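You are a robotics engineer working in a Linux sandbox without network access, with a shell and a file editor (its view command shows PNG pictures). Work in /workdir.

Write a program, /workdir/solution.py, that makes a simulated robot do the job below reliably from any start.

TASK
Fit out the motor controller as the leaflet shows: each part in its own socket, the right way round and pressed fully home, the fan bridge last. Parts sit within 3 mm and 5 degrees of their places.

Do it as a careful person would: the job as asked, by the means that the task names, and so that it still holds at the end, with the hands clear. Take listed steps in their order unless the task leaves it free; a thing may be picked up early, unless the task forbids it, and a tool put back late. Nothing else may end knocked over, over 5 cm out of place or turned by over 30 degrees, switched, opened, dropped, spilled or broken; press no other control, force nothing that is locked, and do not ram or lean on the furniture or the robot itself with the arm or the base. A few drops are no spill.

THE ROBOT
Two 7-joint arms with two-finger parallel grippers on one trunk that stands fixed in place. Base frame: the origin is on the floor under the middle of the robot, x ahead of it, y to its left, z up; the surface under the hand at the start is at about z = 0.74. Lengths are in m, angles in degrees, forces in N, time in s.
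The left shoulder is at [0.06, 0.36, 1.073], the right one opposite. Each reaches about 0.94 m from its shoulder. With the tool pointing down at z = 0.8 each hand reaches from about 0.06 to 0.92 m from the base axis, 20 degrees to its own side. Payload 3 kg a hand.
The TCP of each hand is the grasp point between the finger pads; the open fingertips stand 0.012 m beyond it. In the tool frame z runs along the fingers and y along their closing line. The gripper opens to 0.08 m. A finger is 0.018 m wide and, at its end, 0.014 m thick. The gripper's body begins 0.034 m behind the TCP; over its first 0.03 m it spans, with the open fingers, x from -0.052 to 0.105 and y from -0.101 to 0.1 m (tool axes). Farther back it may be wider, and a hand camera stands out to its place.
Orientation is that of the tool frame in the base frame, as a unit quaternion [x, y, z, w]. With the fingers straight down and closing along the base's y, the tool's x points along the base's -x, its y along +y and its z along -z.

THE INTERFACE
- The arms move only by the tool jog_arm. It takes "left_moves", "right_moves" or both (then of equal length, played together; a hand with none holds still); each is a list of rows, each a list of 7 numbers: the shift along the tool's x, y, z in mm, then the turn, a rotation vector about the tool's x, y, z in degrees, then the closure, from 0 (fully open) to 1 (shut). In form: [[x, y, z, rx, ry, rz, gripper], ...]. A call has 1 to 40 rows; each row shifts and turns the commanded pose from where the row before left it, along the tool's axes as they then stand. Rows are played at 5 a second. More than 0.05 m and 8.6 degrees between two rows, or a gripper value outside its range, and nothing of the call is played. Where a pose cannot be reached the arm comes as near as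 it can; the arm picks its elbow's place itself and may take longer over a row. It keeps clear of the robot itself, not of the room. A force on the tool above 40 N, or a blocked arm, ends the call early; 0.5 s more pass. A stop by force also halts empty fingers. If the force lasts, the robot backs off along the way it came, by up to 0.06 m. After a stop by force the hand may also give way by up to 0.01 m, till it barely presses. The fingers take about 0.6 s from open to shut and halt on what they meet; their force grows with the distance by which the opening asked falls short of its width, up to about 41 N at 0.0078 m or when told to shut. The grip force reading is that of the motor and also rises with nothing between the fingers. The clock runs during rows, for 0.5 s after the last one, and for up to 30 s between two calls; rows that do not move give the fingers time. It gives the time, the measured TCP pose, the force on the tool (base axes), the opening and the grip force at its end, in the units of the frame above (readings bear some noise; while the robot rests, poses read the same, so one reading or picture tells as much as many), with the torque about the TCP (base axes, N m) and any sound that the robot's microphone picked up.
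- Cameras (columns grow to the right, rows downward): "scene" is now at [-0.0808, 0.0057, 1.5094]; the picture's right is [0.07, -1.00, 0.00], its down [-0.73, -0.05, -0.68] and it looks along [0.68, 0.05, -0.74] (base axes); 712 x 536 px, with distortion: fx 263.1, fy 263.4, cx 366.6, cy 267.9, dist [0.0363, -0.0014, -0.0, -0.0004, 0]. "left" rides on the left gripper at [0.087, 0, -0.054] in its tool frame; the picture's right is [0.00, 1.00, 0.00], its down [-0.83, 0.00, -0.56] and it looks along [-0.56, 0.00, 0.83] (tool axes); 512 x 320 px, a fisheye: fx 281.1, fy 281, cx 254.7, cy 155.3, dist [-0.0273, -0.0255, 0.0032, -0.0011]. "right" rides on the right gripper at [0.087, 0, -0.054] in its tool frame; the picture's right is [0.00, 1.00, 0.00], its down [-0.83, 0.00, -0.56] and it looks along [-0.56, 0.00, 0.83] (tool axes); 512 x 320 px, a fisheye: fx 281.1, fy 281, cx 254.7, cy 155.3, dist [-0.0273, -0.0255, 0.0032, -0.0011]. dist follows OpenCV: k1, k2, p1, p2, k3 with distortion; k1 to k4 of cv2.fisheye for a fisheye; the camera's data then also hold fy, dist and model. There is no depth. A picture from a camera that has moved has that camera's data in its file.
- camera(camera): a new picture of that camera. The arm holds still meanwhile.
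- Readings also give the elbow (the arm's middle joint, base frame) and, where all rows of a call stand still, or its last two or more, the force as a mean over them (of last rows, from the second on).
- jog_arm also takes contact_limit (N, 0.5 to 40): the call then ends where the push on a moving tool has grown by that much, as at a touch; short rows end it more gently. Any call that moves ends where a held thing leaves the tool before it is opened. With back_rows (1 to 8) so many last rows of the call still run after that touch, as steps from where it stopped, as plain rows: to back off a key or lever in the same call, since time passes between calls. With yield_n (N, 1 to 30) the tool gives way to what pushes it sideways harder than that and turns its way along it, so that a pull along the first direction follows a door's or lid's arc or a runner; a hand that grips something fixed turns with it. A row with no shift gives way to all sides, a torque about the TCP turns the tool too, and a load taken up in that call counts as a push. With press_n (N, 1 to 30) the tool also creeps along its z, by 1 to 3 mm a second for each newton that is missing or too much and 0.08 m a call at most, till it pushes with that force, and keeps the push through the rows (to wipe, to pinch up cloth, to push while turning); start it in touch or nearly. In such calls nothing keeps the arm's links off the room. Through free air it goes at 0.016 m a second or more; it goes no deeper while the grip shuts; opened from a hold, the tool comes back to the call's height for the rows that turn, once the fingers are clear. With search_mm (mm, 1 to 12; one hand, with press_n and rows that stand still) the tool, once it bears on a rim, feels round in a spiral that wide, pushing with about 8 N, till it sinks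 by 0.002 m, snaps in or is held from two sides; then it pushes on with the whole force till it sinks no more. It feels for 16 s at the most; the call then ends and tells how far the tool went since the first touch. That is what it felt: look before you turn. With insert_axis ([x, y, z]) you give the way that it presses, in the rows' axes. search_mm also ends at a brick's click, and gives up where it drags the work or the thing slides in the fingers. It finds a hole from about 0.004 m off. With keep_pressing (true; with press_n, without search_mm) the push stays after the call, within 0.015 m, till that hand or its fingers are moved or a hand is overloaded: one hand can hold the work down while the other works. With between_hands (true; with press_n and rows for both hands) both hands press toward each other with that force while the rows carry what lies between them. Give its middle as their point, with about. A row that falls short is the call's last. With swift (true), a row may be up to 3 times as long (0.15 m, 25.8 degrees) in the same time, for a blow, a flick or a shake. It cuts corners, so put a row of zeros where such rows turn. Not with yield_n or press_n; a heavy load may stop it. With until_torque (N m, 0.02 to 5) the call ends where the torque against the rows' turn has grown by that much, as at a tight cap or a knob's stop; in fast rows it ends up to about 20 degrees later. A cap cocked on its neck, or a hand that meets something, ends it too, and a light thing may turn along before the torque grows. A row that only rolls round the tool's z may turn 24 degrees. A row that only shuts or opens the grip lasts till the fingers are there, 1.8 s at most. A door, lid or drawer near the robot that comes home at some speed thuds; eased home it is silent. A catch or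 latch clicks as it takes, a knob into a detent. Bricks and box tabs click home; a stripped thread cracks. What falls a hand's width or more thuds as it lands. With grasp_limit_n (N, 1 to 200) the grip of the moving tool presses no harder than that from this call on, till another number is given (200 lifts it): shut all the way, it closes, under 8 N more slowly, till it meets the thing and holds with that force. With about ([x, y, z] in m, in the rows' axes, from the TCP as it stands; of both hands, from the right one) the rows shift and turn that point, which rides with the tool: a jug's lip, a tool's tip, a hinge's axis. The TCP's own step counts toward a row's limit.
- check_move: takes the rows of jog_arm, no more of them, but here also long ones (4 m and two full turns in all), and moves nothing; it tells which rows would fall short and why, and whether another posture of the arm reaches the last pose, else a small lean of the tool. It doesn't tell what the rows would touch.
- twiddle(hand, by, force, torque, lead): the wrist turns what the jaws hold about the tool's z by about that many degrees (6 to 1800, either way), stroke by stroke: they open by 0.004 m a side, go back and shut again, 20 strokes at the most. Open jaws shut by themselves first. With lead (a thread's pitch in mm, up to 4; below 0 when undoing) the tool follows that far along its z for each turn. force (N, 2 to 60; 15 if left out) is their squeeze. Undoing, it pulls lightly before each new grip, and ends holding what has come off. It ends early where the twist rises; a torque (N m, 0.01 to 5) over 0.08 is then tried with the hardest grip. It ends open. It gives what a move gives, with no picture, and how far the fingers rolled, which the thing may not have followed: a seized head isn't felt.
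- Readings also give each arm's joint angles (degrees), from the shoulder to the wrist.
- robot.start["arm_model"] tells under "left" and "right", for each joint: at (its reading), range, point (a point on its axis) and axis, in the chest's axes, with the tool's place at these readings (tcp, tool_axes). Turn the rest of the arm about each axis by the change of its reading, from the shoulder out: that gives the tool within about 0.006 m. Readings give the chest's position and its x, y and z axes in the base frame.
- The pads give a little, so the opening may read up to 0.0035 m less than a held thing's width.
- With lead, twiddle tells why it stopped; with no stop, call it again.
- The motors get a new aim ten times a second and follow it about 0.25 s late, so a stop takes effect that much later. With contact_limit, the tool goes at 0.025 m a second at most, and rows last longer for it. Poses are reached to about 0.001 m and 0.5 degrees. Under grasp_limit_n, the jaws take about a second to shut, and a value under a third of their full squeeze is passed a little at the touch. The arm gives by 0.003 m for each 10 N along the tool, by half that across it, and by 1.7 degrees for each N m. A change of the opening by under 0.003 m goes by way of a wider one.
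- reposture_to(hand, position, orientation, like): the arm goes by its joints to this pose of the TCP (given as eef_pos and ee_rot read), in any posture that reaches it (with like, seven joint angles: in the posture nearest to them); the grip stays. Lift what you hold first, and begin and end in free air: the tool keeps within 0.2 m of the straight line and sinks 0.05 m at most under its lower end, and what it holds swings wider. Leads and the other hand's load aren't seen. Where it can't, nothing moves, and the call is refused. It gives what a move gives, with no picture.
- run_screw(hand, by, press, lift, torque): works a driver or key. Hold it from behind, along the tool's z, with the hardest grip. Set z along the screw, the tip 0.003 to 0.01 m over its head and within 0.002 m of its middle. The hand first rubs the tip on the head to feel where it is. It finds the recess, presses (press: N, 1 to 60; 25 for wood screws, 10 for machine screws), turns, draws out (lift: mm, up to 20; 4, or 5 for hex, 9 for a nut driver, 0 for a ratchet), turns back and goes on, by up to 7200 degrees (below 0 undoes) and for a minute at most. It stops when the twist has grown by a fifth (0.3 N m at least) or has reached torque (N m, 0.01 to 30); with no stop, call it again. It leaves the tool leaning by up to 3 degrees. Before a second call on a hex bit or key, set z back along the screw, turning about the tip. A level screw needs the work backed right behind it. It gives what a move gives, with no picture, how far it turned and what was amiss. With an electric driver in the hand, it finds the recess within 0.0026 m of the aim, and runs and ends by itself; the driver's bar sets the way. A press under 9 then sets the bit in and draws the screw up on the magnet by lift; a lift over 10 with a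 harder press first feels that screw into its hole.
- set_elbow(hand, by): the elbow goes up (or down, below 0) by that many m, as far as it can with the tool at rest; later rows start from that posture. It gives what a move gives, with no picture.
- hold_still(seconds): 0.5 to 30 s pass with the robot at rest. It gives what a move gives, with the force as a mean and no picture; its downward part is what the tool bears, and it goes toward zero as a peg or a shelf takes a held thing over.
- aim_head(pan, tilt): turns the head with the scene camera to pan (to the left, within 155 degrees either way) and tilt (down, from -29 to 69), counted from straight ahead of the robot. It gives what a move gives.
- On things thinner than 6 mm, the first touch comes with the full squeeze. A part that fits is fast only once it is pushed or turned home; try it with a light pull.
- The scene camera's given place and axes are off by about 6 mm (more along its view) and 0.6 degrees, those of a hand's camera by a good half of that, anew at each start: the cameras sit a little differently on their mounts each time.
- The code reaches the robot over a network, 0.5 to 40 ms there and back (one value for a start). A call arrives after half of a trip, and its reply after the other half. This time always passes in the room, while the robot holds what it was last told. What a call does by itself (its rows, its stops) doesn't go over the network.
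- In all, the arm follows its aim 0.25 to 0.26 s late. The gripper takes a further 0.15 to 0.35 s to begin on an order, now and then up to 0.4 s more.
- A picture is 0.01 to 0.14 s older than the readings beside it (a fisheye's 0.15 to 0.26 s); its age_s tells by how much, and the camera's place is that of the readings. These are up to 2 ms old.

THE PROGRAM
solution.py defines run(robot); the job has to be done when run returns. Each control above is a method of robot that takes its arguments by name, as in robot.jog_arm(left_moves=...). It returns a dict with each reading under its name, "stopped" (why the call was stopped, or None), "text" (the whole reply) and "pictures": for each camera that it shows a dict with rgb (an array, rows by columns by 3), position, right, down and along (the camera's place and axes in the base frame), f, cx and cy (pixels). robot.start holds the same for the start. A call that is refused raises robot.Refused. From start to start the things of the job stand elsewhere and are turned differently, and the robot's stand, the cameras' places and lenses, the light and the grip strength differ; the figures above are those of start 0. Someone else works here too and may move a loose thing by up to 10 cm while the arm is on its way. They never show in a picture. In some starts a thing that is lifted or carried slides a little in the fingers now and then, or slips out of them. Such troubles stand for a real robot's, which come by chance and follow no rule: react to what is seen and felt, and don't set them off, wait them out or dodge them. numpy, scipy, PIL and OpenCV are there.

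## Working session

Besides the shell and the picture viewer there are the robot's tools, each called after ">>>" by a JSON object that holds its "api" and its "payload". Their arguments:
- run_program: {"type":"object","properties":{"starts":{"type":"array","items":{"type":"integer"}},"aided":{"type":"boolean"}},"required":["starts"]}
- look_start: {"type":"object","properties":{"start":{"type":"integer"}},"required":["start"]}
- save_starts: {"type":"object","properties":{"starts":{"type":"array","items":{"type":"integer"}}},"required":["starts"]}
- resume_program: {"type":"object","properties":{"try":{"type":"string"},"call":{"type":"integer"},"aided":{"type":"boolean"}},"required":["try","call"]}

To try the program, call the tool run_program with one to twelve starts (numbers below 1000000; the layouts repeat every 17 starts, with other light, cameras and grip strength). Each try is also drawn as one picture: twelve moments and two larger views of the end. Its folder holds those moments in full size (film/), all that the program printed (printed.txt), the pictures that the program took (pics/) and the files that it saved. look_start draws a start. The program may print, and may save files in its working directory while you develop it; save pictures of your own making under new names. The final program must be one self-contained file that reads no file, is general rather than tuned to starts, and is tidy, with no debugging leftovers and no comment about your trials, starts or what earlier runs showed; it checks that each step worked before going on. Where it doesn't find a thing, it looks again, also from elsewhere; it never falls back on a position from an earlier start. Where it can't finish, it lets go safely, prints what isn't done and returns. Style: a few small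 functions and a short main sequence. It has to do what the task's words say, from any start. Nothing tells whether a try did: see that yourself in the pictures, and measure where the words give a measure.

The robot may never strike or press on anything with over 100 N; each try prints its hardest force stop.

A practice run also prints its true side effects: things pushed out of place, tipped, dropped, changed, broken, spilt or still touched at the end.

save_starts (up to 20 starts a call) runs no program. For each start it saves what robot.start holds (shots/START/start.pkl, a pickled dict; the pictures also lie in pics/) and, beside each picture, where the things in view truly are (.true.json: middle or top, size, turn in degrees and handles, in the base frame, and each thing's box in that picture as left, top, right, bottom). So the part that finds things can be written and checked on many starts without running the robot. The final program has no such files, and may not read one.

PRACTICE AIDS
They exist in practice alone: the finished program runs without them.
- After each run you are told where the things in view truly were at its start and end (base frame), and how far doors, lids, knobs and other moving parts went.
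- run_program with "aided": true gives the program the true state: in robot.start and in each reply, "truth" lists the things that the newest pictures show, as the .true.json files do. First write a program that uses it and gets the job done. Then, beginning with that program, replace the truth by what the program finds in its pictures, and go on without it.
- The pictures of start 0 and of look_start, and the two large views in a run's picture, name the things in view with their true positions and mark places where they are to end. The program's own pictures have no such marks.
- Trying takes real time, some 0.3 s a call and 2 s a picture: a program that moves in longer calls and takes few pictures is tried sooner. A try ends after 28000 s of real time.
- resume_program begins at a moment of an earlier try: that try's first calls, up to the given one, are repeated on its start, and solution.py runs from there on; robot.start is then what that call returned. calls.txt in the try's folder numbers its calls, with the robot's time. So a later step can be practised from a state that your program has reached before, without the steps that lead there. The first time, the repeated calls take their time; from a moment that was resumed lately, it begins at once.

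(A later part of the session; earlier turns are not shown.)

```bash
cd /workdir && grep -n -B3 -A4 "view 52 " runs/009_start1/log.txt | cut -c1-200; grep -n "pop" runs/009_start*/log.txt | cut -c1-200; cat dev/t3.py; grep -h "unreachable" runs/009_start2/log.txt | sed 's/.*would fall short//' | sed 's/[0-9.]\+/N/g' | cut -c1-110 | sort | uniq -c | sort -rn | head -8
```

```text
330- 643    < close_on Grip(z[ 0.  0. -1.] y[ 1. -0.  0.] at[ 0.   3.7 24.6] w11.0 m9.4)
331- 645    jog r 3  [478.   95.8 828.3][  -0.7    4.  -178.1] w10.5 F [0.2, -3.5, -8.3] t 474.1  hardest press of base, trunk or arm so far: 153 N stops so far: 19
332- 645   < pick Grip(z[ 0.  0. -1.] y[ 1. -0.  0.] at[ 0.   3.7 24.6] w11.0 m9.4)
333: 647    view 52 right
334- 647   < inspect Grip(z[-0.01  0.06 -1.  ] y[ 1.  0. -0.] at[ 0.2  1.9 23.9] w11.0 m9.4) driver X [473.1  96.7 804.9][-90.9   1.6  -7.3] TRUTH stepper driver err [0.5 0.4 0.9] yaw -91.0 tilt 4
335- 648   > insert (right, driver X, Grip(z[-0.01  0.06 -1.  ] y[ 1.  0. -0.] at[ 0.2  1.9 23.9] w11.0 m9.4))
336- 651    jog r 6  [476.2  96.6 820. ][  -0.5   -3.2 -179.6] w10.5 F [0.2, -0.1, -0.3] t 476.0  heard: pop hardest press of base, trunk or arm so far: 153 N stops so far: 19
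337- 652     view 53 right
runs/009_start1/log.txt:336: 651    jog r 6  [476.2  96.6 820. ][  -0.5   -3.2 -179.6] w10.5 F [0.2, -0.1, -0.3] t 476.0  heard: pop hardest press of base, trunk or arm so far: 153 N stops so far: 19
runs/009_start2/log.txt:158: 316    jog l 3  [475.9  44.  833.4][179.3  -0.6 179.9] w10.3 F [-0.2, 0.6, -0.2] t 204.7  heard: pop
import sys; sys.path.insert(0,'dev')
from lib import *
G=load_src('a_geometry','b_models','c_view','d_find','e_bench','f_arm','g_grips');globals().update(G)
b=Bench(frame((470,0,765.5),(0,0,-90)))
def show(g): return 'z%s y%s x%s at %s w%.1f m%.1f'%(g.pose[:3,2].round(2),g.pose[:3,1].round(0),g.pose[:3,0].round(1),g.pose[:3,3].round(1),g.width,g.merit)
for p in b.parts:
    t=time.time();ch=clear_grips(grips_from_above(p.shape,b.home(p)),b.home(p),b.known(),2.5)
    print(p.name,len(ch),'%.2fs'%(time.time()-t))
    for g in sorted(map(single,ch),key=lambda g:-g.merit+(lean(g.pose)/15)**2)[:4:2]: print('   ',show(g))
    if p.name in('driver X','processor','red fuse','brake relay','grey plug','fan bridge'):
      for si,side in enumerate(SIDES[1:]):
        if 'fuse' in p.name and si not in(1,): continue
        pose=p.resting(side,b.ground(apply(b.board,(0,-140,0))));t=time.time()
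        gi=[thinned(g) for g in clear_grips(grips_from_above(p.shape,pose),pose,b.known(),SLACK)]
        ta=[thinned(g) for g in grips_from_above(p.shape,np.eye(4),20)]
        P=[x for x in (best_pair(g,k) for g in gi for k in ta) if x]
        P.sort(key=lambda x:-2/(1/x[0].merit+1/x[1].merit)+.5*(lean(pose@x[0].pose)/15)**2+(lean(x[1].pose)/15)**2)
        print('  side',si+1,len(gi),len(ta),len(P),'%.1fs'%(time.time()-t))
        for x in P[:3 if 'fuse' in p.name else 1]: print('      G',show(x[0]),'\n      T',show(x[1]))
    p.pose=b.home(p)
     28 : row N, N (row N: the arm would meet the other arm; short by N m and N degrees; no clear posture reaches the 
     25 : row N (row N: the arm would meet the other arm; short by N m and N degrees; no clear posture reaches the las
     13 : row N, N, N (row N: the arm would meet the other arm; short by N m and N degrees; no clear posture reaches t
      8 : row N, N, N, N (row N: the arm would meet the other arm; short by N m and N degrees; no clear posture reache
      6 : row N (row N: the arm would meet the other arm; short by N m and N degrees; another posture of the arm reach
      4 : row N, N, N (row N: the arm would meet the other arm; short by N m and N degrees; another posture of the arm
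      2 : row N, N, N, N, N (row N: the arm would meet the other arm; short by N m and N degrees; no clear posture rea
      2 : row N, N (row N: the arm would meet the other arm; short by N m and N degrees; another posture of the arm re
```

```bash
cd /workdir && wc -l src/* && cat build.sh && cat src/a_geometry* src/b_models*
```

```text
  101 src/a_geometry.py
   93 src/b_models.py
  184 src/c_view.py
  116 src/d_find.py
   84 src/e_bench.py
  132 src/f_arm.py
   84 src/g_grips.py
  145 src/h_look.py
  233 src/i_handle.py
   17 src/j_main.py
 1189 total
#!/bin/bash
# usage: build.sh [extra files appended after the sources]
cd /workdir; cat src/[a-j]_*.py "$@" > solution.py; python -c "compile(open('solution.py').read(),'s','exec')"; wc -l solution.py
import collections
import contextlib
import functools
import itertools

import cv2
import numpy as np
from numpy.linalg import inv, norm
from scipy.optimize import least_squares
from scipy.spatial.transform import Rotation

cv2.setNumThreads(1)


# ---------------------------------------------------------------- geometry (mm, degrees, 4 x 4 poses)

def frame(shift=(0, 0, 0), turn=(0, 0, 0)):
    pose = np.eye(4)
    pose[:3, :3] = Rotation.from_rotvec(turn, degrees=True).as_matrix()
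    pose[:3, 3] = shift
    return pose


def shift(x=0, y=0, z=0):
    return frame((x, y, z))


def turn(x=0, y=0, z=0):
    return frame(turn=(x, y, z))


def apply(pose, points):
    return np.asarray(points) @ pose[:3, :3].T + pose[:3, 3]


def twist(pose):
    return np.r_[pose[:3, 3], Rotation.from_matrix(pose[:3, :3]).as_rotvec(degrees=True)]


def gap(a, b):
    """Distance and angle between two poses."""
    step = twist(inv(a) @ b)
    return norm(step[:3]), norm(step[3:])


def at(pose, position):
    """The same orientation at another position."""
    moved = pose.copy()
    moved[:3, 3] = position
    return moved


class Shape:
    """A set of six-sided convex blocks, each of one material."""
    FACES = np.array([(0, 1, 3, 2), (4, 6, 7, 5), (0, 4, 5, 1), (2, 3, 7, 6), (0, 2, 6, 4), (1, 5, 7, 3)])

    def __init__(self, corners, paint):
        self.corners, self.paint = corners, paint

    def __add__(self, other):
        return Shape(np.concatenate([self.corners, other.corners]), np.r_[self.paint, other.paint])

    def placed(self, pose):
        return Shape(apply(pose, self.corners), self.paint)

    def planes(self):
        quad = self.corners[:, self.FACES]
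        normal = np.cross(quad[:, :, 2] - quad[:, :, 0], quad[:, :, 3] - quad[:, :, 1])
        normal /= norm(normal, axis=-1, keepdims=True)
        return normal, (normal * quad[:, :, 0]).sum(-1)

    @property
    def points(self):
        return self.corners.reshape(-1, 3)


def block(material, size, heights, xs=(0,), ys=(0,), taper=0):
    """Equal upright blocks at all xs and ys; taper widens their back and narrows their front."""
    corners = [[(x + i * (size[0] + j * taper) / 2, y + j * size[1] / 2, z)
                for i in (-1, 1) for j in (-1, 1) for z in heights] for x in xs for y in ys]
    return Shape(np.array(corners, float), np.full(len(corners), PAINT[material]))


def join(shapes):
    return functools.reduce(Shape.__add__, shapes)


def row(count, pitch, middle=0):
    return middle + pitch * (np.arange(count) - (count - 1) / 2)



def clearance(a, b, shifts=np.zeros((1, 3)), enough=20):
    """For each shift of shape a: how far it keeps from shape b at the least; below 0 where they may meet."""
    (normal_a, offset_a), (normal_b, offset_b) = a.planes(), b.planes()
    room = np.dstack([np.einsum('ifx,jcx->ijfc', normal_a, b.corners).min(-1) - offset_a[:, None],
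                      np.einsum('jfx,icx->ijfc', normal_b, a.corners).min(-1) - offset_b])
    rate = np.concatenate(np.broadcast_arrays(-normal_a[:, None], normal_b[None]), 2)
    middle = shifts.mean(0)
    close = (room + rate @ middle).max(-1) < enough + norm(shifts - middle, axis=1).max()
    return (room[close][..., None] + rate[close] @ shifts.T).max(1).min(0, initial=enough)

# ---------------------------------------------------------------- what the things look like

# A material, the two ends of a range of its hue (log red / green, log blue / green), the width of that range,
# and its least and greatest log brightness, in a picture that is balanced to give the mat MAT_RGB.
COLOURS = [
    ('mat', (-.29, .185), (-.26, .17), .05, 4.2, 5.3), ('table', (-.23, -.01), (-.19, .01), .05, 4, 5),
    ('pcb', (-1.05, -.42), (-.12, 0), .07, 3.6, 5.4), ('black', (-.1, .1), (-.04, .07), .08, 2, 4.55),
    ('black', (-.3, .2), (-.2, .05), .13, 2, 3.85), ('metal', (-.12, .05), (-.06, .2), .1, 4.3, 6),
    ('white', (-.06, -.02), (-.06, .07), .07, 4.7, 6), ('grey', (-.16, .13), (-.09, .1), .06, 4.2, 5.5),
    ('purple', (.1, .35), (.42, .95), .16, 3.5, 5.2), ('blue', (-1.1, .7), (-.35, .52), .17, 3.4, 5.3),
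    ('green', (-1.25, -.66), (-.55, -.34), .12, 3.3, 5.3), ('orange', (.4, -.4), (.58, -1.1), .16, 3.3, 5.3),
    ('red', (.6, 0), (1.8, -.15), .22, 3.3, 5.4), ('yellow', (.02, -.4), (.1, -2.2), .15, 3.8, 5.8)]
PAINT = {name: k for k, name in enumerate([*dict.fromkeys(entry[0] for entry in COLOURS), 'pins', 'other'])}
MAT_RGB = np.array([90, 120, 145])

# Parts stand on the tips of their pins at z = 0; their front, which faces the robot once fitted, is -y.
DRIVER = join([
    block('pins', (.7, 18.4), (0, 6), (-6.35, 6.35)), block('black', (2.5, 20.3), (6, 8.5), (-6.35, 6.35)),
    block('purple', (15.5, 24.5), (8.5, 10.2), ys=[-1.1]), block('yellow', (6.7, 5.8), (10.2, 14.5), ys=[-9.6]),
    block('metal', (11, 14), (10.2, 12.4), ys=[2.3]), block('metal', (1.2, 14), (12.4, 24), row(5, 2.45), [2.3])])
PROCESSOR = join([
    block('pins', (36.2, .7), (0, 6), ys=(-7.62, 7.62)), block('black', (38.1, 2.5), (6, 8.5), ys=(-7.62, 7.62)),
    block('blue', (46, 18.5), (8.5, 10.1)), block('black', (19.5, 12), (10.1, 12.8), [1.8]),
    block('metal', (8, 7.8), (10.1, 13.8), [-20.5]), block('red', (4.5, 3.7), (10.1, 12.3), [17.3])])
RELAY = join([
    block('metal', (6.1, .8), (0, 9), ys=[-7.2]), block('metal', (.8, 4.4), (0, 9), (-4.25, 4.25), [6.3]),
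    block('black', (15.3, 22.5), (9, 33.8)), block('white', (14, 4.5), (33.8, 33.9), ys=[-8.6])])
BRIDGE = join([
    block('orange', (4.8, 13.6), (0, 8), (-58, 58)), block('orange', (10.2, 24.2), (8, 30.5), (-58, 58)),
    block('orange', (126, 42), (30.5, 33.4)), block('black', (40, 40), (33.4, 43.6))])


def plug(colour, poles):
    return join([
        block(colour, (5 * poles - 3, 6.9), (0, 8.2), taper=2), block(colour, (5 * poles, 12.1), (8.2, 23.8)),
        block('black', (3, 4.5), (23.8, 23.9), row(poles, 5.1), [1.4]),
        block('metal', (3, .3), (16.5, 19.5), row(poles, 5.1), [-6.2])])


def fuse(colour):
    return join([block('metal', (5.2, .7), (0, 6.5), (-4.65, 4.65)), block(colour, (18.5, 3.7), (6.5, 17)),
                 block(colour, (19.1, 4.9), (17, 19))])


# Sockets stand on the circuit board, z = 0.
DRIVER_SOCKET = block('black', (3.65, 21.4), (0, 8.5), (-6.35, 6.35)) + block('yellow', (8.2, 4.4), (0, .1), ys=[-16.7])
PROCESSOR_SOCKET = block('black', (39.1, 3.6), (0, 8.5), ys=(-7.62, 7.62))
RELAY_SOCKET = join([
    block('white', (18.4, 25.4), (0, 10.2)), block('black', (7.5, 1.9), (10.2, 10.3), ys=[-7]),
    block('black', (1.9, 5.5), (10.2, 10.3), (-4.25, 4.25), [6.1]), block('white', (14.5, 3.2), (0, .1), ys=[-15.7])])
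BRIDGE_SOCKET = block('orange', (10.1, 19.3), (0, 8.6)) + block('other', (5.9, 14.8), (8.6, 8.7))


def plug_socket(colour, poles):
    return block(colour, (5 * poles + 4, 11.6), (0, 9)) + block('other', (5 * poles - 2.2, 7.4), (9, 9.1), taper=2)


def fuse_socket(colour):
    return block('black', (21.9, 6.9), (0, 9)) + block(colour, (28.7, 13.3), (0, .1))


SOCKETS = [shape.placed(shift(x, y)) for shape, x, y in [
    (DRIVER_SOCKET, -76, 4), (DRIVER_SOCKET, -42, 4), (DRIVER_SOCKET, -8, 4), (PROCESSOR_SOCKET, -55, -44),
    (fuse_socket('red'), 40, -43), (fuse_socket('yellow'), 84, -43), (RELAY_SOCKET, 52, 6), (RELAY_SOCKET, 88, 6),
    (plug_socket('green', 4), -76, 52), (plug_socket('grey', 4), -42, 52), (plug_socket('blue', 4), -8, 52),
    (plug_socket('orange', 3), 86, 52), (BRIDGE_SOCKET, -100, 4), (BRIDGE_SOCKET, 16, 4)]]
MAT, TABLE = -15.5, -25.5
TABLE_TOP = 740     # above the floor
BASE = join([
    block('table', (1100, 540), (TABLE - 20, TABLE), ys=[30]),
    block('mat', (720, 300), (TABLE, MAT), ys=[-50]), block('other', (125, 18), (MAT, MAT + .1), [-283], [-180]),
    block('other', (240, 148), (MAT, -9)), block('pcb', (224, 132), (-9, 0)),
    block('other', (10, 10), (0, 12.5), (30, 45), [55]), block('black', (12, 12), (0, 1.5), [-2], [-44]),
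    block('black', (20, 26), (MAT, -7), (-290, -230, -170), [40]), block('black', (26, 13), (MAT, -7), (-290, -230, -170), [-35]),
    block('black', (7.5, 22), (MAT, -7), (-290, -240), [-115]), block('black', (43, 23), (MAT, -7), [-180], [-115]),
    block('black', (16, 23), (MAT, -5), (170, 230), [40]), block('black', (20, 13.5), (MAT, -7), [290], [40]),
    block('black', (128, 22), (MAT, -7), [235], [-70])])
FIXTURE = join([BASE, *SOCKETS])

LEAFLET = Shape(np.array([[(x, y * depth + 96, z) for x in (-210, 210) for y in (-1, 1)
                           for depth, z in ((97, 0), (8, 265))]], float), np.array([PAINT['other']]))

# The order of the leaflet: name, shape, main colour, and the place of its pin tips when pressed home.
ASSEMBLY = [
    ('driver X', DRIVER, 'purple', -76, 4, 2.5), ('driver Y', DRIVER, 'purple', -42, 4, 2.5),
    ('driver Z', DRIVER, 'purple', -8, 4, 2.5), ('processor', PROCESSOR, 'blue', -55, -44, 2.5),
    ('red fuse', fuse('red'), 'red', 40, -43, 2.5), ('yellow fuse', fuse('yellow'), 'yellow', 84, -43, 2.5),
    ('brake relay', RELAY, 'black', 52, 6, 2), ('claw relay', RELAY, 'black', 88, 6, 2),
    ('green plug', plug('green', 4), 'green', -76, 52, 1.3), ('grey plug', plug('grey', 4), 'grey', -42, 52, 1.3),
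    ('blue plug', plug('blue', 4), 'blue', -8, 52, 1.3), ('orange plug', plug('orange', 3), 'orange', 86, 52, 1.3),
    ('fan bridge', BRIDGE, 'orange', -42, 4, 1.5)]
```

```bash
cd /workdir && cat src/c_view* src/d_find*
```

```text
# ---------------------------------------------------------------- pictures

NOISE = 12      # grey levels by which a painted model may differ from a picture
TRUST = .1      # neighbouring pixels err together, so each counts for less than one reading


@functools.lru_cache(8)
def fisheye_rays(lens, size, fine):
    """Unit rays of a picture, with fine x fine staggered samples to a pixel."""
    fx, fy, cx, cy, *dist = lens
    v, u = np.mgrid[:size[0] * fine, :size[1] * fine]
    x = ((u + (v % fine + .5) / fine) / fine - .5 - cx) / fx
    y = ((v + (u % fine + .5) / fine) / fine - .5 - cy) / fy
    angle = radius = np.hypot(x, y) + 1e-9
    for _ in range(8):
        angle = radius / np.polyval([*dist[::-1], 1], angle ** 2)
    return np.stack([np.sin(angle) * x / radius, np.sin(angle) * y / radius, np.cos(angle)]).astype(np.float32)


def camera_pose(picture):
    axes = np.array([picture['right'], picture['down'], picture['along']]).T
    return frame(1000 * np.array(picture['position']), Rotation.from_matrix(axes).as_rotvec(degrees=True))


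class View:
    """A picture of a hand camera, with the means to draw shapes into it."""

    def __init__(self, picture, pose, gain, fingers):
        self.rgb = np.float32(picture['rgb'] * gain)
        self.size = self.rgb.shape[:2]
        self.lens = (picture['f'], picture['fy'], picture['cx'], picture['cy'], *picture['dist'])
        self.pose = pose
        self.whole = (0, 0, self.size[1], self.size[0])
        self.fingers = cv2.dilate(self.draw(fingers, self.whole)[1], np.ones((3, 3)))
        self.fingers[self.rays(self.whole)[2] < .53] = 1

    def hue(self):
        rgb = smooth(self.rgb, .7) + 6
        return np.log(rgb[..., ::2] / rgb[..., 1:2])

    def likeness(self):
        """Per material and pixel: how well the colour suits it, from 0 to 1."""
        light = np.log(smooth(self.rgb, .7).mean(-1) + 6)
        maps = np.zeros((len(PAINT), *self.size), np.float32)
        maps[[PAINT['pins'], PAINT['other']]] = .35
        for name, start, end, width, dark, bright in COLOURS:
            line, hue = np.float32(np.subtract(end, start)), self.hue - np.float32(start)
            off = hue - np.clip(hue @ line / (line @ line), 0, 1)[..., None] * line
            off = (off ** 2).sum(-1) / width ** 2 + ((light - np.clip(light, dark, bright)) / .15) ** 2
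            maps[PAINT[name]] = np.maximum(maps[PAINT[name]], 1 / (1 + off ** 2))
        return maps

    def paint(self, shape, box):
        """Per pixel: the material seen (or -1) and its nearness."""
        face, near = self.draw(shape, box)
        return np.where(face < 0, -1, shape.paint[face // 6]), near

    def rays(self, box, fine=1):
        u0, v0, u1, v1 = np.multiply(box, fine)
        return fisheye_rays(self.lens, self.size, fine)[:, v0:v1, u0:u1]

    def pixels(self, points):
        fx, fy, cx, cy, *dist = self.lens
        local = (points - self.pose[:3, 3]) @ self.pose[:3, :3]
        radius = np.hypot(local[..., 0], local[..., 1]) + 1e-9
        angle = np.minimum(np.arctan2(radius, local[..., 2]), 1.5)
        scale = angle * np.polyval([*dist[::-1], 1], angle ** 2) / radius
        return local[..., :2] * scale[..., None] * (fx, fy) + (cx, cy)

    def ground(self, u, v, height):
        """Where the rays of these pixels meet a level plane."""
        ray = np.moveaxis(self.rays(self.whole)[:, v, u], 0, -1) @ self.pose[:3, :3].T
        return self.pose[:3, 3] + ray * (height - self.pose[2, 3]) / np.minimum(ray[..., 2:], -1e-3)

    def box(self, points, margin):
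        uv = self.pixels(points)
        corners = np.r_[np.floor(uv.min(0) - margin), np.ceil(uv.max(0) + margin)]
        return tuple(np.clip(corners, 0, self.whole[2:] * 2).astype(int))

    def draw(self, shape, box, fine=1):
        """Per sample: the face seen (6 * block + side, or -1) and its nearness (1 / distance)."""
        rays = self.rays(box, fine)
        face, near = np.full(rays.shape[1:], -1, np.int16), np.zeros(rays.shape[1:], np.float32)
        normal, offset = shape.placed(inv(self.pose)).planes()
        uv = (self.pixels(shape.corners) + .5 - box[:2]) * fine
        span = np.ptp(uv, axis=1).max(1, keepdims=True)
        margin = 2 + span ** 2 / (500 * fine)
        starts, ends = (np.maximum(e, 0).astype(int) for e in (uv.min(1) - margin, uv.max(1) + margin))
        for k, (start, end) in enumerate(zip(starts, ends)):
            window = np.s_[start[1]:end[1], start[0]:end[0]]
            front = offset[k] < 0
            if near[window].size and front.any():
                meet = np.tensordot(np.float32(normal[k] / offset[k][:, None]), rays[(slice(None), *window)], 1)
                entry = meet[front].min(0)
                hit = (entry > meet[~front].max(0)) & (entry > near[window])
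                near[window][hit] = entry[hit]
                face[window][hit] = 6 * k + np.flatnonzero(front)[meet[front][:, hit].argmin(0)]
        return face, near


def cut(image, box):
    return image[box[1]:box[3], box[0]:box[2]]


def smooth(image, sigma):
    return cv2.GaussianBlur(image, (0, 0), sigma).reshape(image.shape) if sigma else image


def slope(image):
    return np.stack(np.gradient(image, axis=(1, 0)), -1)


def background(image, cover, blur):
    """The picture as it would look behind the covered pixels."""
    outside = np.dstack([image, np.ones_like(cover)]) * (np.float32(cover < .03) + 1e-6)
    spread = smooth(outside, 1.5 + blur) + .01 * cv2.blur(outside, (21 + 10 * int(blur),) * 2)
    return spread[..., :3] / spread[..., 3:]


def repaint(view, shape, box, blur=0):
    """Paints the shape over the background, each kind of face in the colour that suits the picture best.

    Per pixel: what is left over, the slope of the paint, and the shape's nearness (0 off it, -1 if hidden)."""
    image = smooth(cut(view.rgb, box), blur)
    fine = 3 if image.size < 15000 and not blur else 2
    face, near = view.draw(shape, box, fine)
    label = np.where(face < 0, -1, 6 * shape.paint[face // 6] + face % 6)
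    share = np.dstack([cv2.resize(np.float32(label == k), image.shape[1::-1], interpolation=cv2.INTER_AREA)
                       for k in [-2, *np.flatnonzero(np.bincount(label[label >= 0]))]])
    share = smooth(share, np.hypot(.7, blur))
    cover = share.sum(-1, keepdims=True)
    near = cv2.dilate(near[::fine, ::fine], np.ones((5 + 2 * int(2 * blur),) * 2))
    near[cv2.dilate(cut(view.fingers, box), np.ones((1 + 2 * int(blur),) * 2)) > .97 * near] = -1
    back = background(image, cover, blur)
    wanted, basis = image - (1 - cover) * back, share[near > 0]
    mean = (basis.T @ image[near > 0] + 1) / (basis.sum(0)[:, None] + .01)
    colours = np.linalg.solve(basis.T @ basis + .3 * np.eye(len(mean)), basis.T @ wanted[near > 0] + .3 * mean)
    paint = share @ np.float32(colours)
    return (wanted - paint) / NOISE, (slope(paint) - back[..., None] * slope(cover)) / NOISE, near


def misfit(view, shape, box):
    if min(box[2] - box[0], box[3] - box[1]) < 12:
        return 0
    error, _, _ = repaint(view, shape, box)
    return np.log1p((error ** 2).mean(-1))[cut(view.fingers, box) == 0].sum()


def compare(view, shape, pose, blur):
    """The normal equations for a step of the pose, in its own axes, that suits the view better."""
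    shape = shape.placed(pose)
    box = view.box(shape.points, 6 + 2 * blur)
    if min(box[2] - box[0], box[3] - box[1]) < 12:
        return np.zeros((6, 7))
    error, edge, near = repaint(view, shape, box, blur)
    used = (near > 0) & (abs(edge).sum((2, 3)) > .02)
    error, edge = error[used], edge[used]
    points = apply(view.pose, view.rays(box)[:, used].T / near[used][:, None])
    local = apply(inv(pose), points)
    flow = np.stack([view.pixels(points + .1 * axis) - view.pixels(points) for axis in pose[:3, :3].T], -1) / .1
    pull = -edge @ flow
    jacobian = np.concatenate([pull, np.radians(np.cross(local[:, None], pull))], -1).reshape(-1, 6)
    trusted = TRUST * jacobian / np.repeat(1 + (error ** 2).mean(1), 3)[:, None]
    return trusted.T @ np.c_[jacobian, error.ravel()]


def refine(views, shapes, start, spread, axes=np.eye(4), blurs=(2, 2, 1, 1, 1, 0, 0, 0, 0)):
    """The pose at which the shapes match the views best, and how firmly the views fix it.

    The spread tells how far it may lie from the start, along and about the given axes."""
    pose = start
    axes = np.kron(np.eye(2), axes[:3, :3].T @ pose[:3, :3])
    prior = axes.T @ np.diag(1 / np.square(spread)) @ axes
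    for blur in blurs:
        equations = sum(compare(view, shape, pose, blur) for view in views for shape in shapes)
        firm, pull = equations[:, :6], equations[:, 6]
        step = np.linalg.solve(1.2 * firm + prior, pull + prior @ twist(inv(pose) @ start))
        step /= max(1, norm(step[:3]) / 3, norm(step[3:]) / 6)
        pose = pose @ frame(step[:3], step[3:])
    return pose, firm


# ---------------------------------------------------------------- recognising parts

SIDES = [turn(), turn(180), turn(90), turn(-90), turn(0, 90), turn(0, -90)]
LEANING = [turn(a) @ turn(0, 0, b) for a in (45, 90, 135) for b in range(0, 360, 45) if a != 90 or b % 90]
LYING = (8, 8, 4, 8, 8, 20)


class Part:
    def __init__(self, name, shape, colour, x, y, depth):
        self.name, self.shape, self.colour = name, shape, PAINT[colour]
        self.seat = shift(x, y, depth)                  # its place on the board when pressed home
        self.middle = (shape.points.min(0) + shape.points.max(0)) / 2
        self.radius = norm(shape.points - self.middle, axis=1).max()
        self.stands = np.ptp(shape.points[shape.points[:, 2] == 0, 1]) > 5      # upright, on its own
        self.pose = None                                # where it was last seen

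    def centre(self, pose):
        return apply(pose, self.middle)

    def resting(self, turned, spot):
        """Its pose when it lies like this on the surface at the spot."""
        pose = at(turned, spot - turned[:3, :3] @ self.middle)
        return shift(z=spot[2] - apply(pose, self.shape.points)[:, 2].min()) @ pose


class Evidence:
    """What a view shows over and above the things that are known to be there."""

    def __init__(self, view, known):
        self.view = view
        paint, near = view.paint(known, view.whole)
        expected = np.take_along_axis(view.likeness, paint[None] % len(PAINT), 0)[0]
        self.gain = (view.likeness - expected) * (view.fingers < near + 1e-9)
        self.near = np.maximum(near, view.fingers)

    def slide(self, shape, reach):
        """Shifts the drawn shape to where it explains most; gives that amount and the shift in pixels."""
        outer = self.view.box(shape.points, reach)
        inner = self.view.box(shape.points, 0)
        if min(inner[2] - inner[0], inner[3] - inner[1]) < 4:
            return 0, np.zeros(2)
        paint, _ = self.view.paint(shape, inner)
        total = sum(cv2.matchTemplate(cut(self.gain[k], outer), np.float32(paint == k), cv2.TM_CCORR)
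                    for k in np.unique(shape.paint))
        _, amount, _, corner = cv2.minMaxLoc(total)
        return amount, np.add(corner, outer[:2]) - inner[:2]

    def judge(self, shape, colour):
        """How much the shape explains, less what is left of its colour around it; and its area in view."""
        box = self.view.box(shape.points, 6)
        paint, near = self.view.paint(shape, box)
        seen = near > .985 * cut(self.near, box)
        if not seen.any():
            return np.zeros(2)
        gain = self.gain[:, box[1]:box[3], box[0]:box[2]]
        rim = cv2.dilate(np.uint8(paint >= 0), np.ones((9, 9))) > cv2.dilate(np.uint8(paint >= 0), np.ones((3, 3)))
        explained = np.take_along_axis(gain, paint[None] % len(PAINT), 0)[0][seen].sum()
        return np.array([explained - gain[colour][rim].clip(0).sum(), seen.sum()])


def match(part, evidence, pose):
    """How well the part at this pose explains the views: in all, and from 0 to 1."""
    amount, area = sum(e.judge(part.shape.placed(pose), part.colour) for e in evidence)
    return amount, amount / max(area, 50)


def best_of(part, evidence, poses):
    """The pose that accounts best for both the colours and the edges in the views."""
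    points = np.vstack([apply(pose, part.shape.points) for pose in poses])
    return max(poses, key=lambda pose: match(part, evidence, pose)[0] - sum(
        misfit(e.view, part.shape.placed(pose), e.view.box(points, 6)) for e in evidence))


def triangulate(views, point, shifts):
    """The step that shifts the point by these pixels in the views, at about the same height."""
    rates = [(v.pixels(point + np.eye(3)) - v.pixels(point)).T for v in views] + [[(0, 0, .3)]]
    return np.linalg.lstsq(np.vstack(rates), np.r_[np.ravel(shifts), 0], rcond=None)[0]


def recognise(part, evidence, spot, sides=SIDES, tries=8):
    """The best pose of a part that lies near the spot, and how well it matches."""
    views, guesses = [e.view for e in evidence], []
    reach = [int((4 + .6 * part.radius) * v.lens[0] / norm(v.pose[:3, 3] - spot)) for v in views]
    for side, yaw in itertools.product(sides, range(0, 360, 15)):
        pose = part.resting(turn(z=yaw) @ side, spot)
        amounts, shifts = zip(*(e.slide(part.shape.placed(pose), r) for e, r in zip(evidence, reach)))
        guesses.append((sum(amounts), frame(triangulate(views, part.centre(pose), shifts)) @ pose))
    starts = []
    for _, pose in sorted(guesses, key=lambda guess: -guess[0]):
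        if len(starts) < tries and all(gap(pose, other)[1] > 35 for other in starts):
            starts.append(pose)
    best = best_of(part, evidence, [refine(views, [part.shape], pose, LYING, blurs=(2, 2, 1, 1, 0, 0))[0] for pose in starts])
    best, _ = refine(views, [part.shape], best, LYING, blurs=(0, 0, 0))
    return best, match(part, evidence, best)[1]


def sharpness(view, points):
    """How well a view shows these points; 0 where it does not."""
    uv = np.float32(view.pixels(points))
    free = cv2.erode(np.float32(view.fingers == 0), np.ones((15, 15)), borderValue=0)
    return cv2.remap(free, uv, None, cv2.INTER_NEAREST) * (250 / norm(points - view.pose[:3, 3], axis=-1)) ** 6


def mosaic(views, images, points):
    """The images of several views, laid onto a grid of points."""
    weights = [sharpness(view, points) for view in views]
    layers = [cv2.remap(image, np.float32(view.pixels(points)), None, cv2.INTER_LINEAR) for view, image in zip(views, images)]
    return np.float32(sum(w * layer for w, layer in zip(weights, layers)) / (sum(weights) + 1e-4))


def peaks(image, size, count=4):
    image = smooth(image, size)
    rows, columns = np.nonzero((image == cv2.dilate(image, np.ones((9, 9)))) & (image > max(.015, .3 * image.max())))
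    return sorted(zip(rows, columns), key=lambda peak: -image[peak])[:count]
```

```bash
cd /workdir && cat src/e_bench* src/f_arm*
```

```text
# ---------------------------------------------------------------- the bench

class Bench:
    """What is known about the board, the leaflet and the parts."""
    LOW, HIGH = np.array([-560, -250]), np.array([560, 360])    # the mapped area, in the board's axes

    def __init__(self, board):
        self.board = board
        self.leaflet = board @ shift(y=130, z=TABLE)    # taken to stand close behind the board until it is seen
        self.parts = [Part(*entry) for entry in ASSEMBLY]

    def known(self, but=None):
        shapes = [FIXTURE.placed(self.board)]
        shapes += [p.shape.placed(p.pose) for p in self.parts if p is not but and p.pose is not None]
        return join(shapes if self.leaflet is None else shapes + [LEAFLET.placed(self.leaflet)])

    def home(self, part):
        return self.board @ part.seat

    def grid(self, height, step=2):
        x, y = np.meshgrid(*(np.arange(a, b, step) for a, b in zip(self.LOW, self.HIGH)))
        return apply(self.board, np.dstack([x, y, np.full(x.shape, height)]))

    def ground(self, point):
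        """The point of the table, mat or circuit board that lies under this one."""
        x, y, _ = apply(inv(self.board), point)
        height = 0 if abs(x) < 112 and abs(y) < 66 else MAT if abs(x) < 360 and abs(y + 50) < 150 else TABLE
        return apply(self.board, (x, y, height))

    def sight(self, part, views):
        """Poses at which the views may show the part, the likeliest first."""
        evidence = [Evidence(view, self.known(but=part)) for view in views]
        grid, found = self.grid(MAT + 8), []
        stain = mosaic(views, [e.gain[part.colour].clip(0) for e in evidence], grid)
        for peak in peaks(stain * (grid[..., 0] > self.front), part.radius / 4):
            nearest = sorted(evidence, key=lambda e: -sharpness(e.view, grid[peak][None, None])[0, 0])[:2]
            found.append(recognise(part, nearest, self.ground(grid[peak]), tries=3))
            if found[-1][1] > .55:
                break
        return [pose for pose, quality in sorted(found, key=lambda entry: -entry[1]) if quality > .2]

    @property
    def front(self):
        return apply(self.board, (0, -235, 0))[0]

    def find_leaflet(self, views):
        """Its white lower edge, with the bare table before and beside it."""
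        grid = self.grid(TABLE)
        paper = mosaic(views, [v.likeness[PAINT['white']] - v.likeness[PAINT['table']] for v in views], grid)
        paper[:int((110 - self.LOW[1]) / 2)] = 0
        edge = np.zeros((111, 241), np.float32)
        edge[47:55, 15:226], edge[55:63, 5:236], edge[55:63, 15:226] = -1, -2, 1
        score, (column, line), yaw = best_overlay(np.pad(paper, ((55, 55), (120, 120))), edge, np.arange(-24, 25, 1.5))
        self.leaflet = at(self.board @ turn(z=yaw), grid[line, column]) if score > .2 * abs(edge).sum() else None

    def find_sockets(self, view):
        """The board's pose in this view, and how firmly the view fixes it."""
        _, offset = Evidence(view, BASE.placed(self.board)).slide(join(SOCKETS).placed(self.board), 24)
        start = frame(triangulate([view], self.board[:3, 3], [offset])) @ self.board
        return refine([view], SOCKETS, start, (10, 10, 10, 3, 3, 3), blurs=(3, 3, 2, 2, 1, 1, 1, 0, 0, 0))


def best_overlay(image, pattern, yaws, method=cv2.TM_CCORR):
    """The score, the corner and the yaw at which the pattern lies best on the image."""
    middle, results = (np.array(pattern.shape[::-1]) - 1) / 2, []
    for yaw in yaws:
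        turned = cv2.warpAffine(pattern, cv2.getRotationMatrix2D(tuple(middle), -yaw, 1), pattern.shape[::-1])
        _, score, _, corner = cv2.minMaxLoc(cv2.matchTemplate(image, turned, method))
        results.append((score, corner, yaw))
    return max(results)



def find_board(view):
    """A rough pose of the green board on its blue mat, or None."""
    facing = frame((0, 0, TABLE_TOP - TABLE), (0, 0, -90))
    x, y = np.meshgrid(np.arange(-700, 700, 4), np.arange(100, 1100, 4))
    grid = apply(facing, np.dstack([x, y, np.zeros(x.shape)]))
    pattern = np.zeros((81, 101), np.float32)
    pattern[3:65, 5:96], pattern[24:57, 23:78] = 1, -2
    image = mosaic([view], [view.hue[..., 1] - np.median(view.hue[..., 1])], grid)
    score, (column, line), yaw = best_overlay(image, pattern, np.arange(-30, 31, 2), cv2.TM_CCOEFF_NORMED)
    return at(facing @ turn(z=yaw), grid[line + 40, column + 50]) if score > .5 else None


# ---------------------------------------------------------------- the arms

DOWN = turn(y=180)
CAMERA, SIGHT = np.array([87, 0, -54]), np.array([-.56, 0, .83])    # a hand camera's place and axis on the tool
SQUEEZE = 30


def pointing(yaw, tilt=0):
    """The tool turned about the vertical, and tilted so that its camera rises."""
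    return turn(z=yaw) @ turn(y=tilt) @ DOWN


def lean(pose):
    """The angle between a tool and straight down."""
    return np.degrees(np.arccos(np.clip(-pose[2, 2], -1, 1)))


@functools.lru_cache(200)
def hand(width, slack=0):
    """Fingers, palm, camera and wrist in the tool's axes; the fingers may open by slack on each side."""
    tips, knuckles = row(2, width + slack + 15), row(2, width + slack + 34)
    return join([
        block('other', (18, 15 + slack), (-8, 12.4), ys=tips), block('other', (22, 26 + slack), (-34, -4), ys=knuckles),
        block('other', (45, 202), (-100, -33)), block('other', (30, 44), (-100, -44), [-37]),
        block('other', (83, 54), (-110, -52), [63.5]), block('other', (120, 120), (-260, -100))])


class Arm:
    def __init__(self, robot, side):
        self.robot, self.side, self.sign = robot, side, 1 if side == 'left' else -1
        self.shoulder = np.array([60, 360 * self.sign, 1073])
        self.rest = at(DOWN, (450, 450 * self.sign, 1070))
        self.reading, self.other = robot.start, None
        self.bias, self.mount = np.eye(4), np.eye(4)    # corrections of the arm's readings and of its camera's pose
        self.gain = 1                                   # the camera's colour balance
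        self.opening, self.snapped = 80, False

    @property
    def pose(self):
        turned = Rotation.from_quat(self.reading[self.side + '_ee_rot']).as_rotvec(degrees=True)
        return self.bias @ frame(1000 * np.array(self.reading[self.side + '_eef_pos']), turned)

    @property
    def width(self):
        return 1000 * self.reading[self.side + '_grip_width']

    def view(self):
        picture = self.robot.camera(camera=self.side)['pictures'][self.side]
        hands = join(hand(arm.width).placed(arm.pose) for arm in (self, self.other))
        return View(picture, self.bias @ camera_pose(picture) @ self.mount, self.gain, hands)

    def easy_yaw(self, position):
        """The yaw in the middle of the wrist's range."""
        x, y, _ = position - self.shoulder
        return np.degrees(np.arctan2(y, x)) - 45 * self.sign

    def split(self, pose):
        """Position, swing from straight down, and a yaw that the wrist reaches without crossing its stop."""
        axis = np.cross((0, 0, -1), pose[:3, 2])
        swing = axis / (norm(axis) + 1e-9) * lean(pose)
        level, easy = turn(*-swing) @ pose @ DOWN, self.easy_yaw(pose[:3, 3])
        return np.r_[pose[:3, 3], swing, easy + (np.degrees(np.arctan2(level[1, 0], level[0, 0])) - easy + 180) % 360 - 180]

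    def strain(self, pose):
        """How awkward a pose is: about 0 in the middle of the arm's range and 4 at its end."""
        reach = norm(apply(pose, (0, 0, -207)) - self.shoulder)
        winding = self.split(pose)[6] - self.easy_yaw(pose[:3, 3])
        return (max(390 - reach, 0) / 45) ** 2 + (max(reach - 750, 0) / 28) ** 2 + (winding / 110) ** 4

    def way(self, poses, stride=45, sweep=8):
        """The poses that lead through these, in steps of at most stride and sweep."""
        way = poses[:1]
        for start, end in itertools.pairwise(map(self.split, poses)):
            step = end - start
            count = int(max(norm(step[:3]) / stride, (norm(step[3:6]) + abs(step[6])) / sweep) + .9999)
            way += [frame(s[:3], s[3:6]) @ pointing(s[6]) for s in np.linspace(start, end, count + 1)[1:]]
        return way

    def rows(self, way):
        return [[*twist(inv(a) @ b).tolist(), 1 - self.opening / 80] for a, b in itertools.pairwise(way)]

    def reaches(self, poses):
        try:
            reply = self.robot.check_move(**{self.side + '_moves': self.rows(self.way([self.pose, *poses], 400, 40))})
        except self.robot.Refused:
            return False
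        return reply['text'].startswith('every row')

    def jog(self, rows, **options):
        """Plays the rows; False if something stopped them."""
        for first in range(0, len(rows), 40):
            self.reading = self.other.reading = self.robot.jog_arm(**{self.side + '_moves': rows[first:first + 40]}, **options)
            self.snapped |= 'snap' in self.reading['text'].partition('heard:')[2].partition('\n')[0]
            if self.reading['stopped']:
                return False
        return True

    def still(self, count):
        return self.rows([np.eye(4)] * (count + 1))

    def move(self, *poses, wait=0):
        return self.jog(self.rows(self.way([self.pose, *poses])) + self.still(wait))

    def feel(self, pose, force=4):
        """Creeps to the pose; False if it met something on the way."""
        return self.jog(self.rows(self.way([self.pose, pose], stride=2)), contact_limit=force)

    def settle(self, pose, within=.5):
        """Corrects the small errors that a move leaves; False if the pose is out of reach."""
        for _ in range(4):
            if max(gap(self.pose, pose)) > within and not self.move(pose):
                return False
        return max(gap(self.pose, pose)) < 2

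    def unwind(self):
        """Brings the elbow back up if it has drifted far to a side."""
        joints = self.side + '_joint angles'
        if abs(self.reading[joints][2]) > 50:
            with contextlib.suppress(self.robot.Refused):
                self.reading = self.other.reading = self.robot.reposture_to(
                    hand=self.side, position=(self.rest[:3, 3] / 1000).tolist(), orientation=[0, 1, 0, 0],
                    like=list(self.robot.start[joints]))

    def grasp(self):
        self.opening = 0
        self.jog(self.still(4), grasp_limit_n=SQUEEZE)

    def open(self, width):
        self.opening = min(width, 80)
        self.jog(self.still(3))
```

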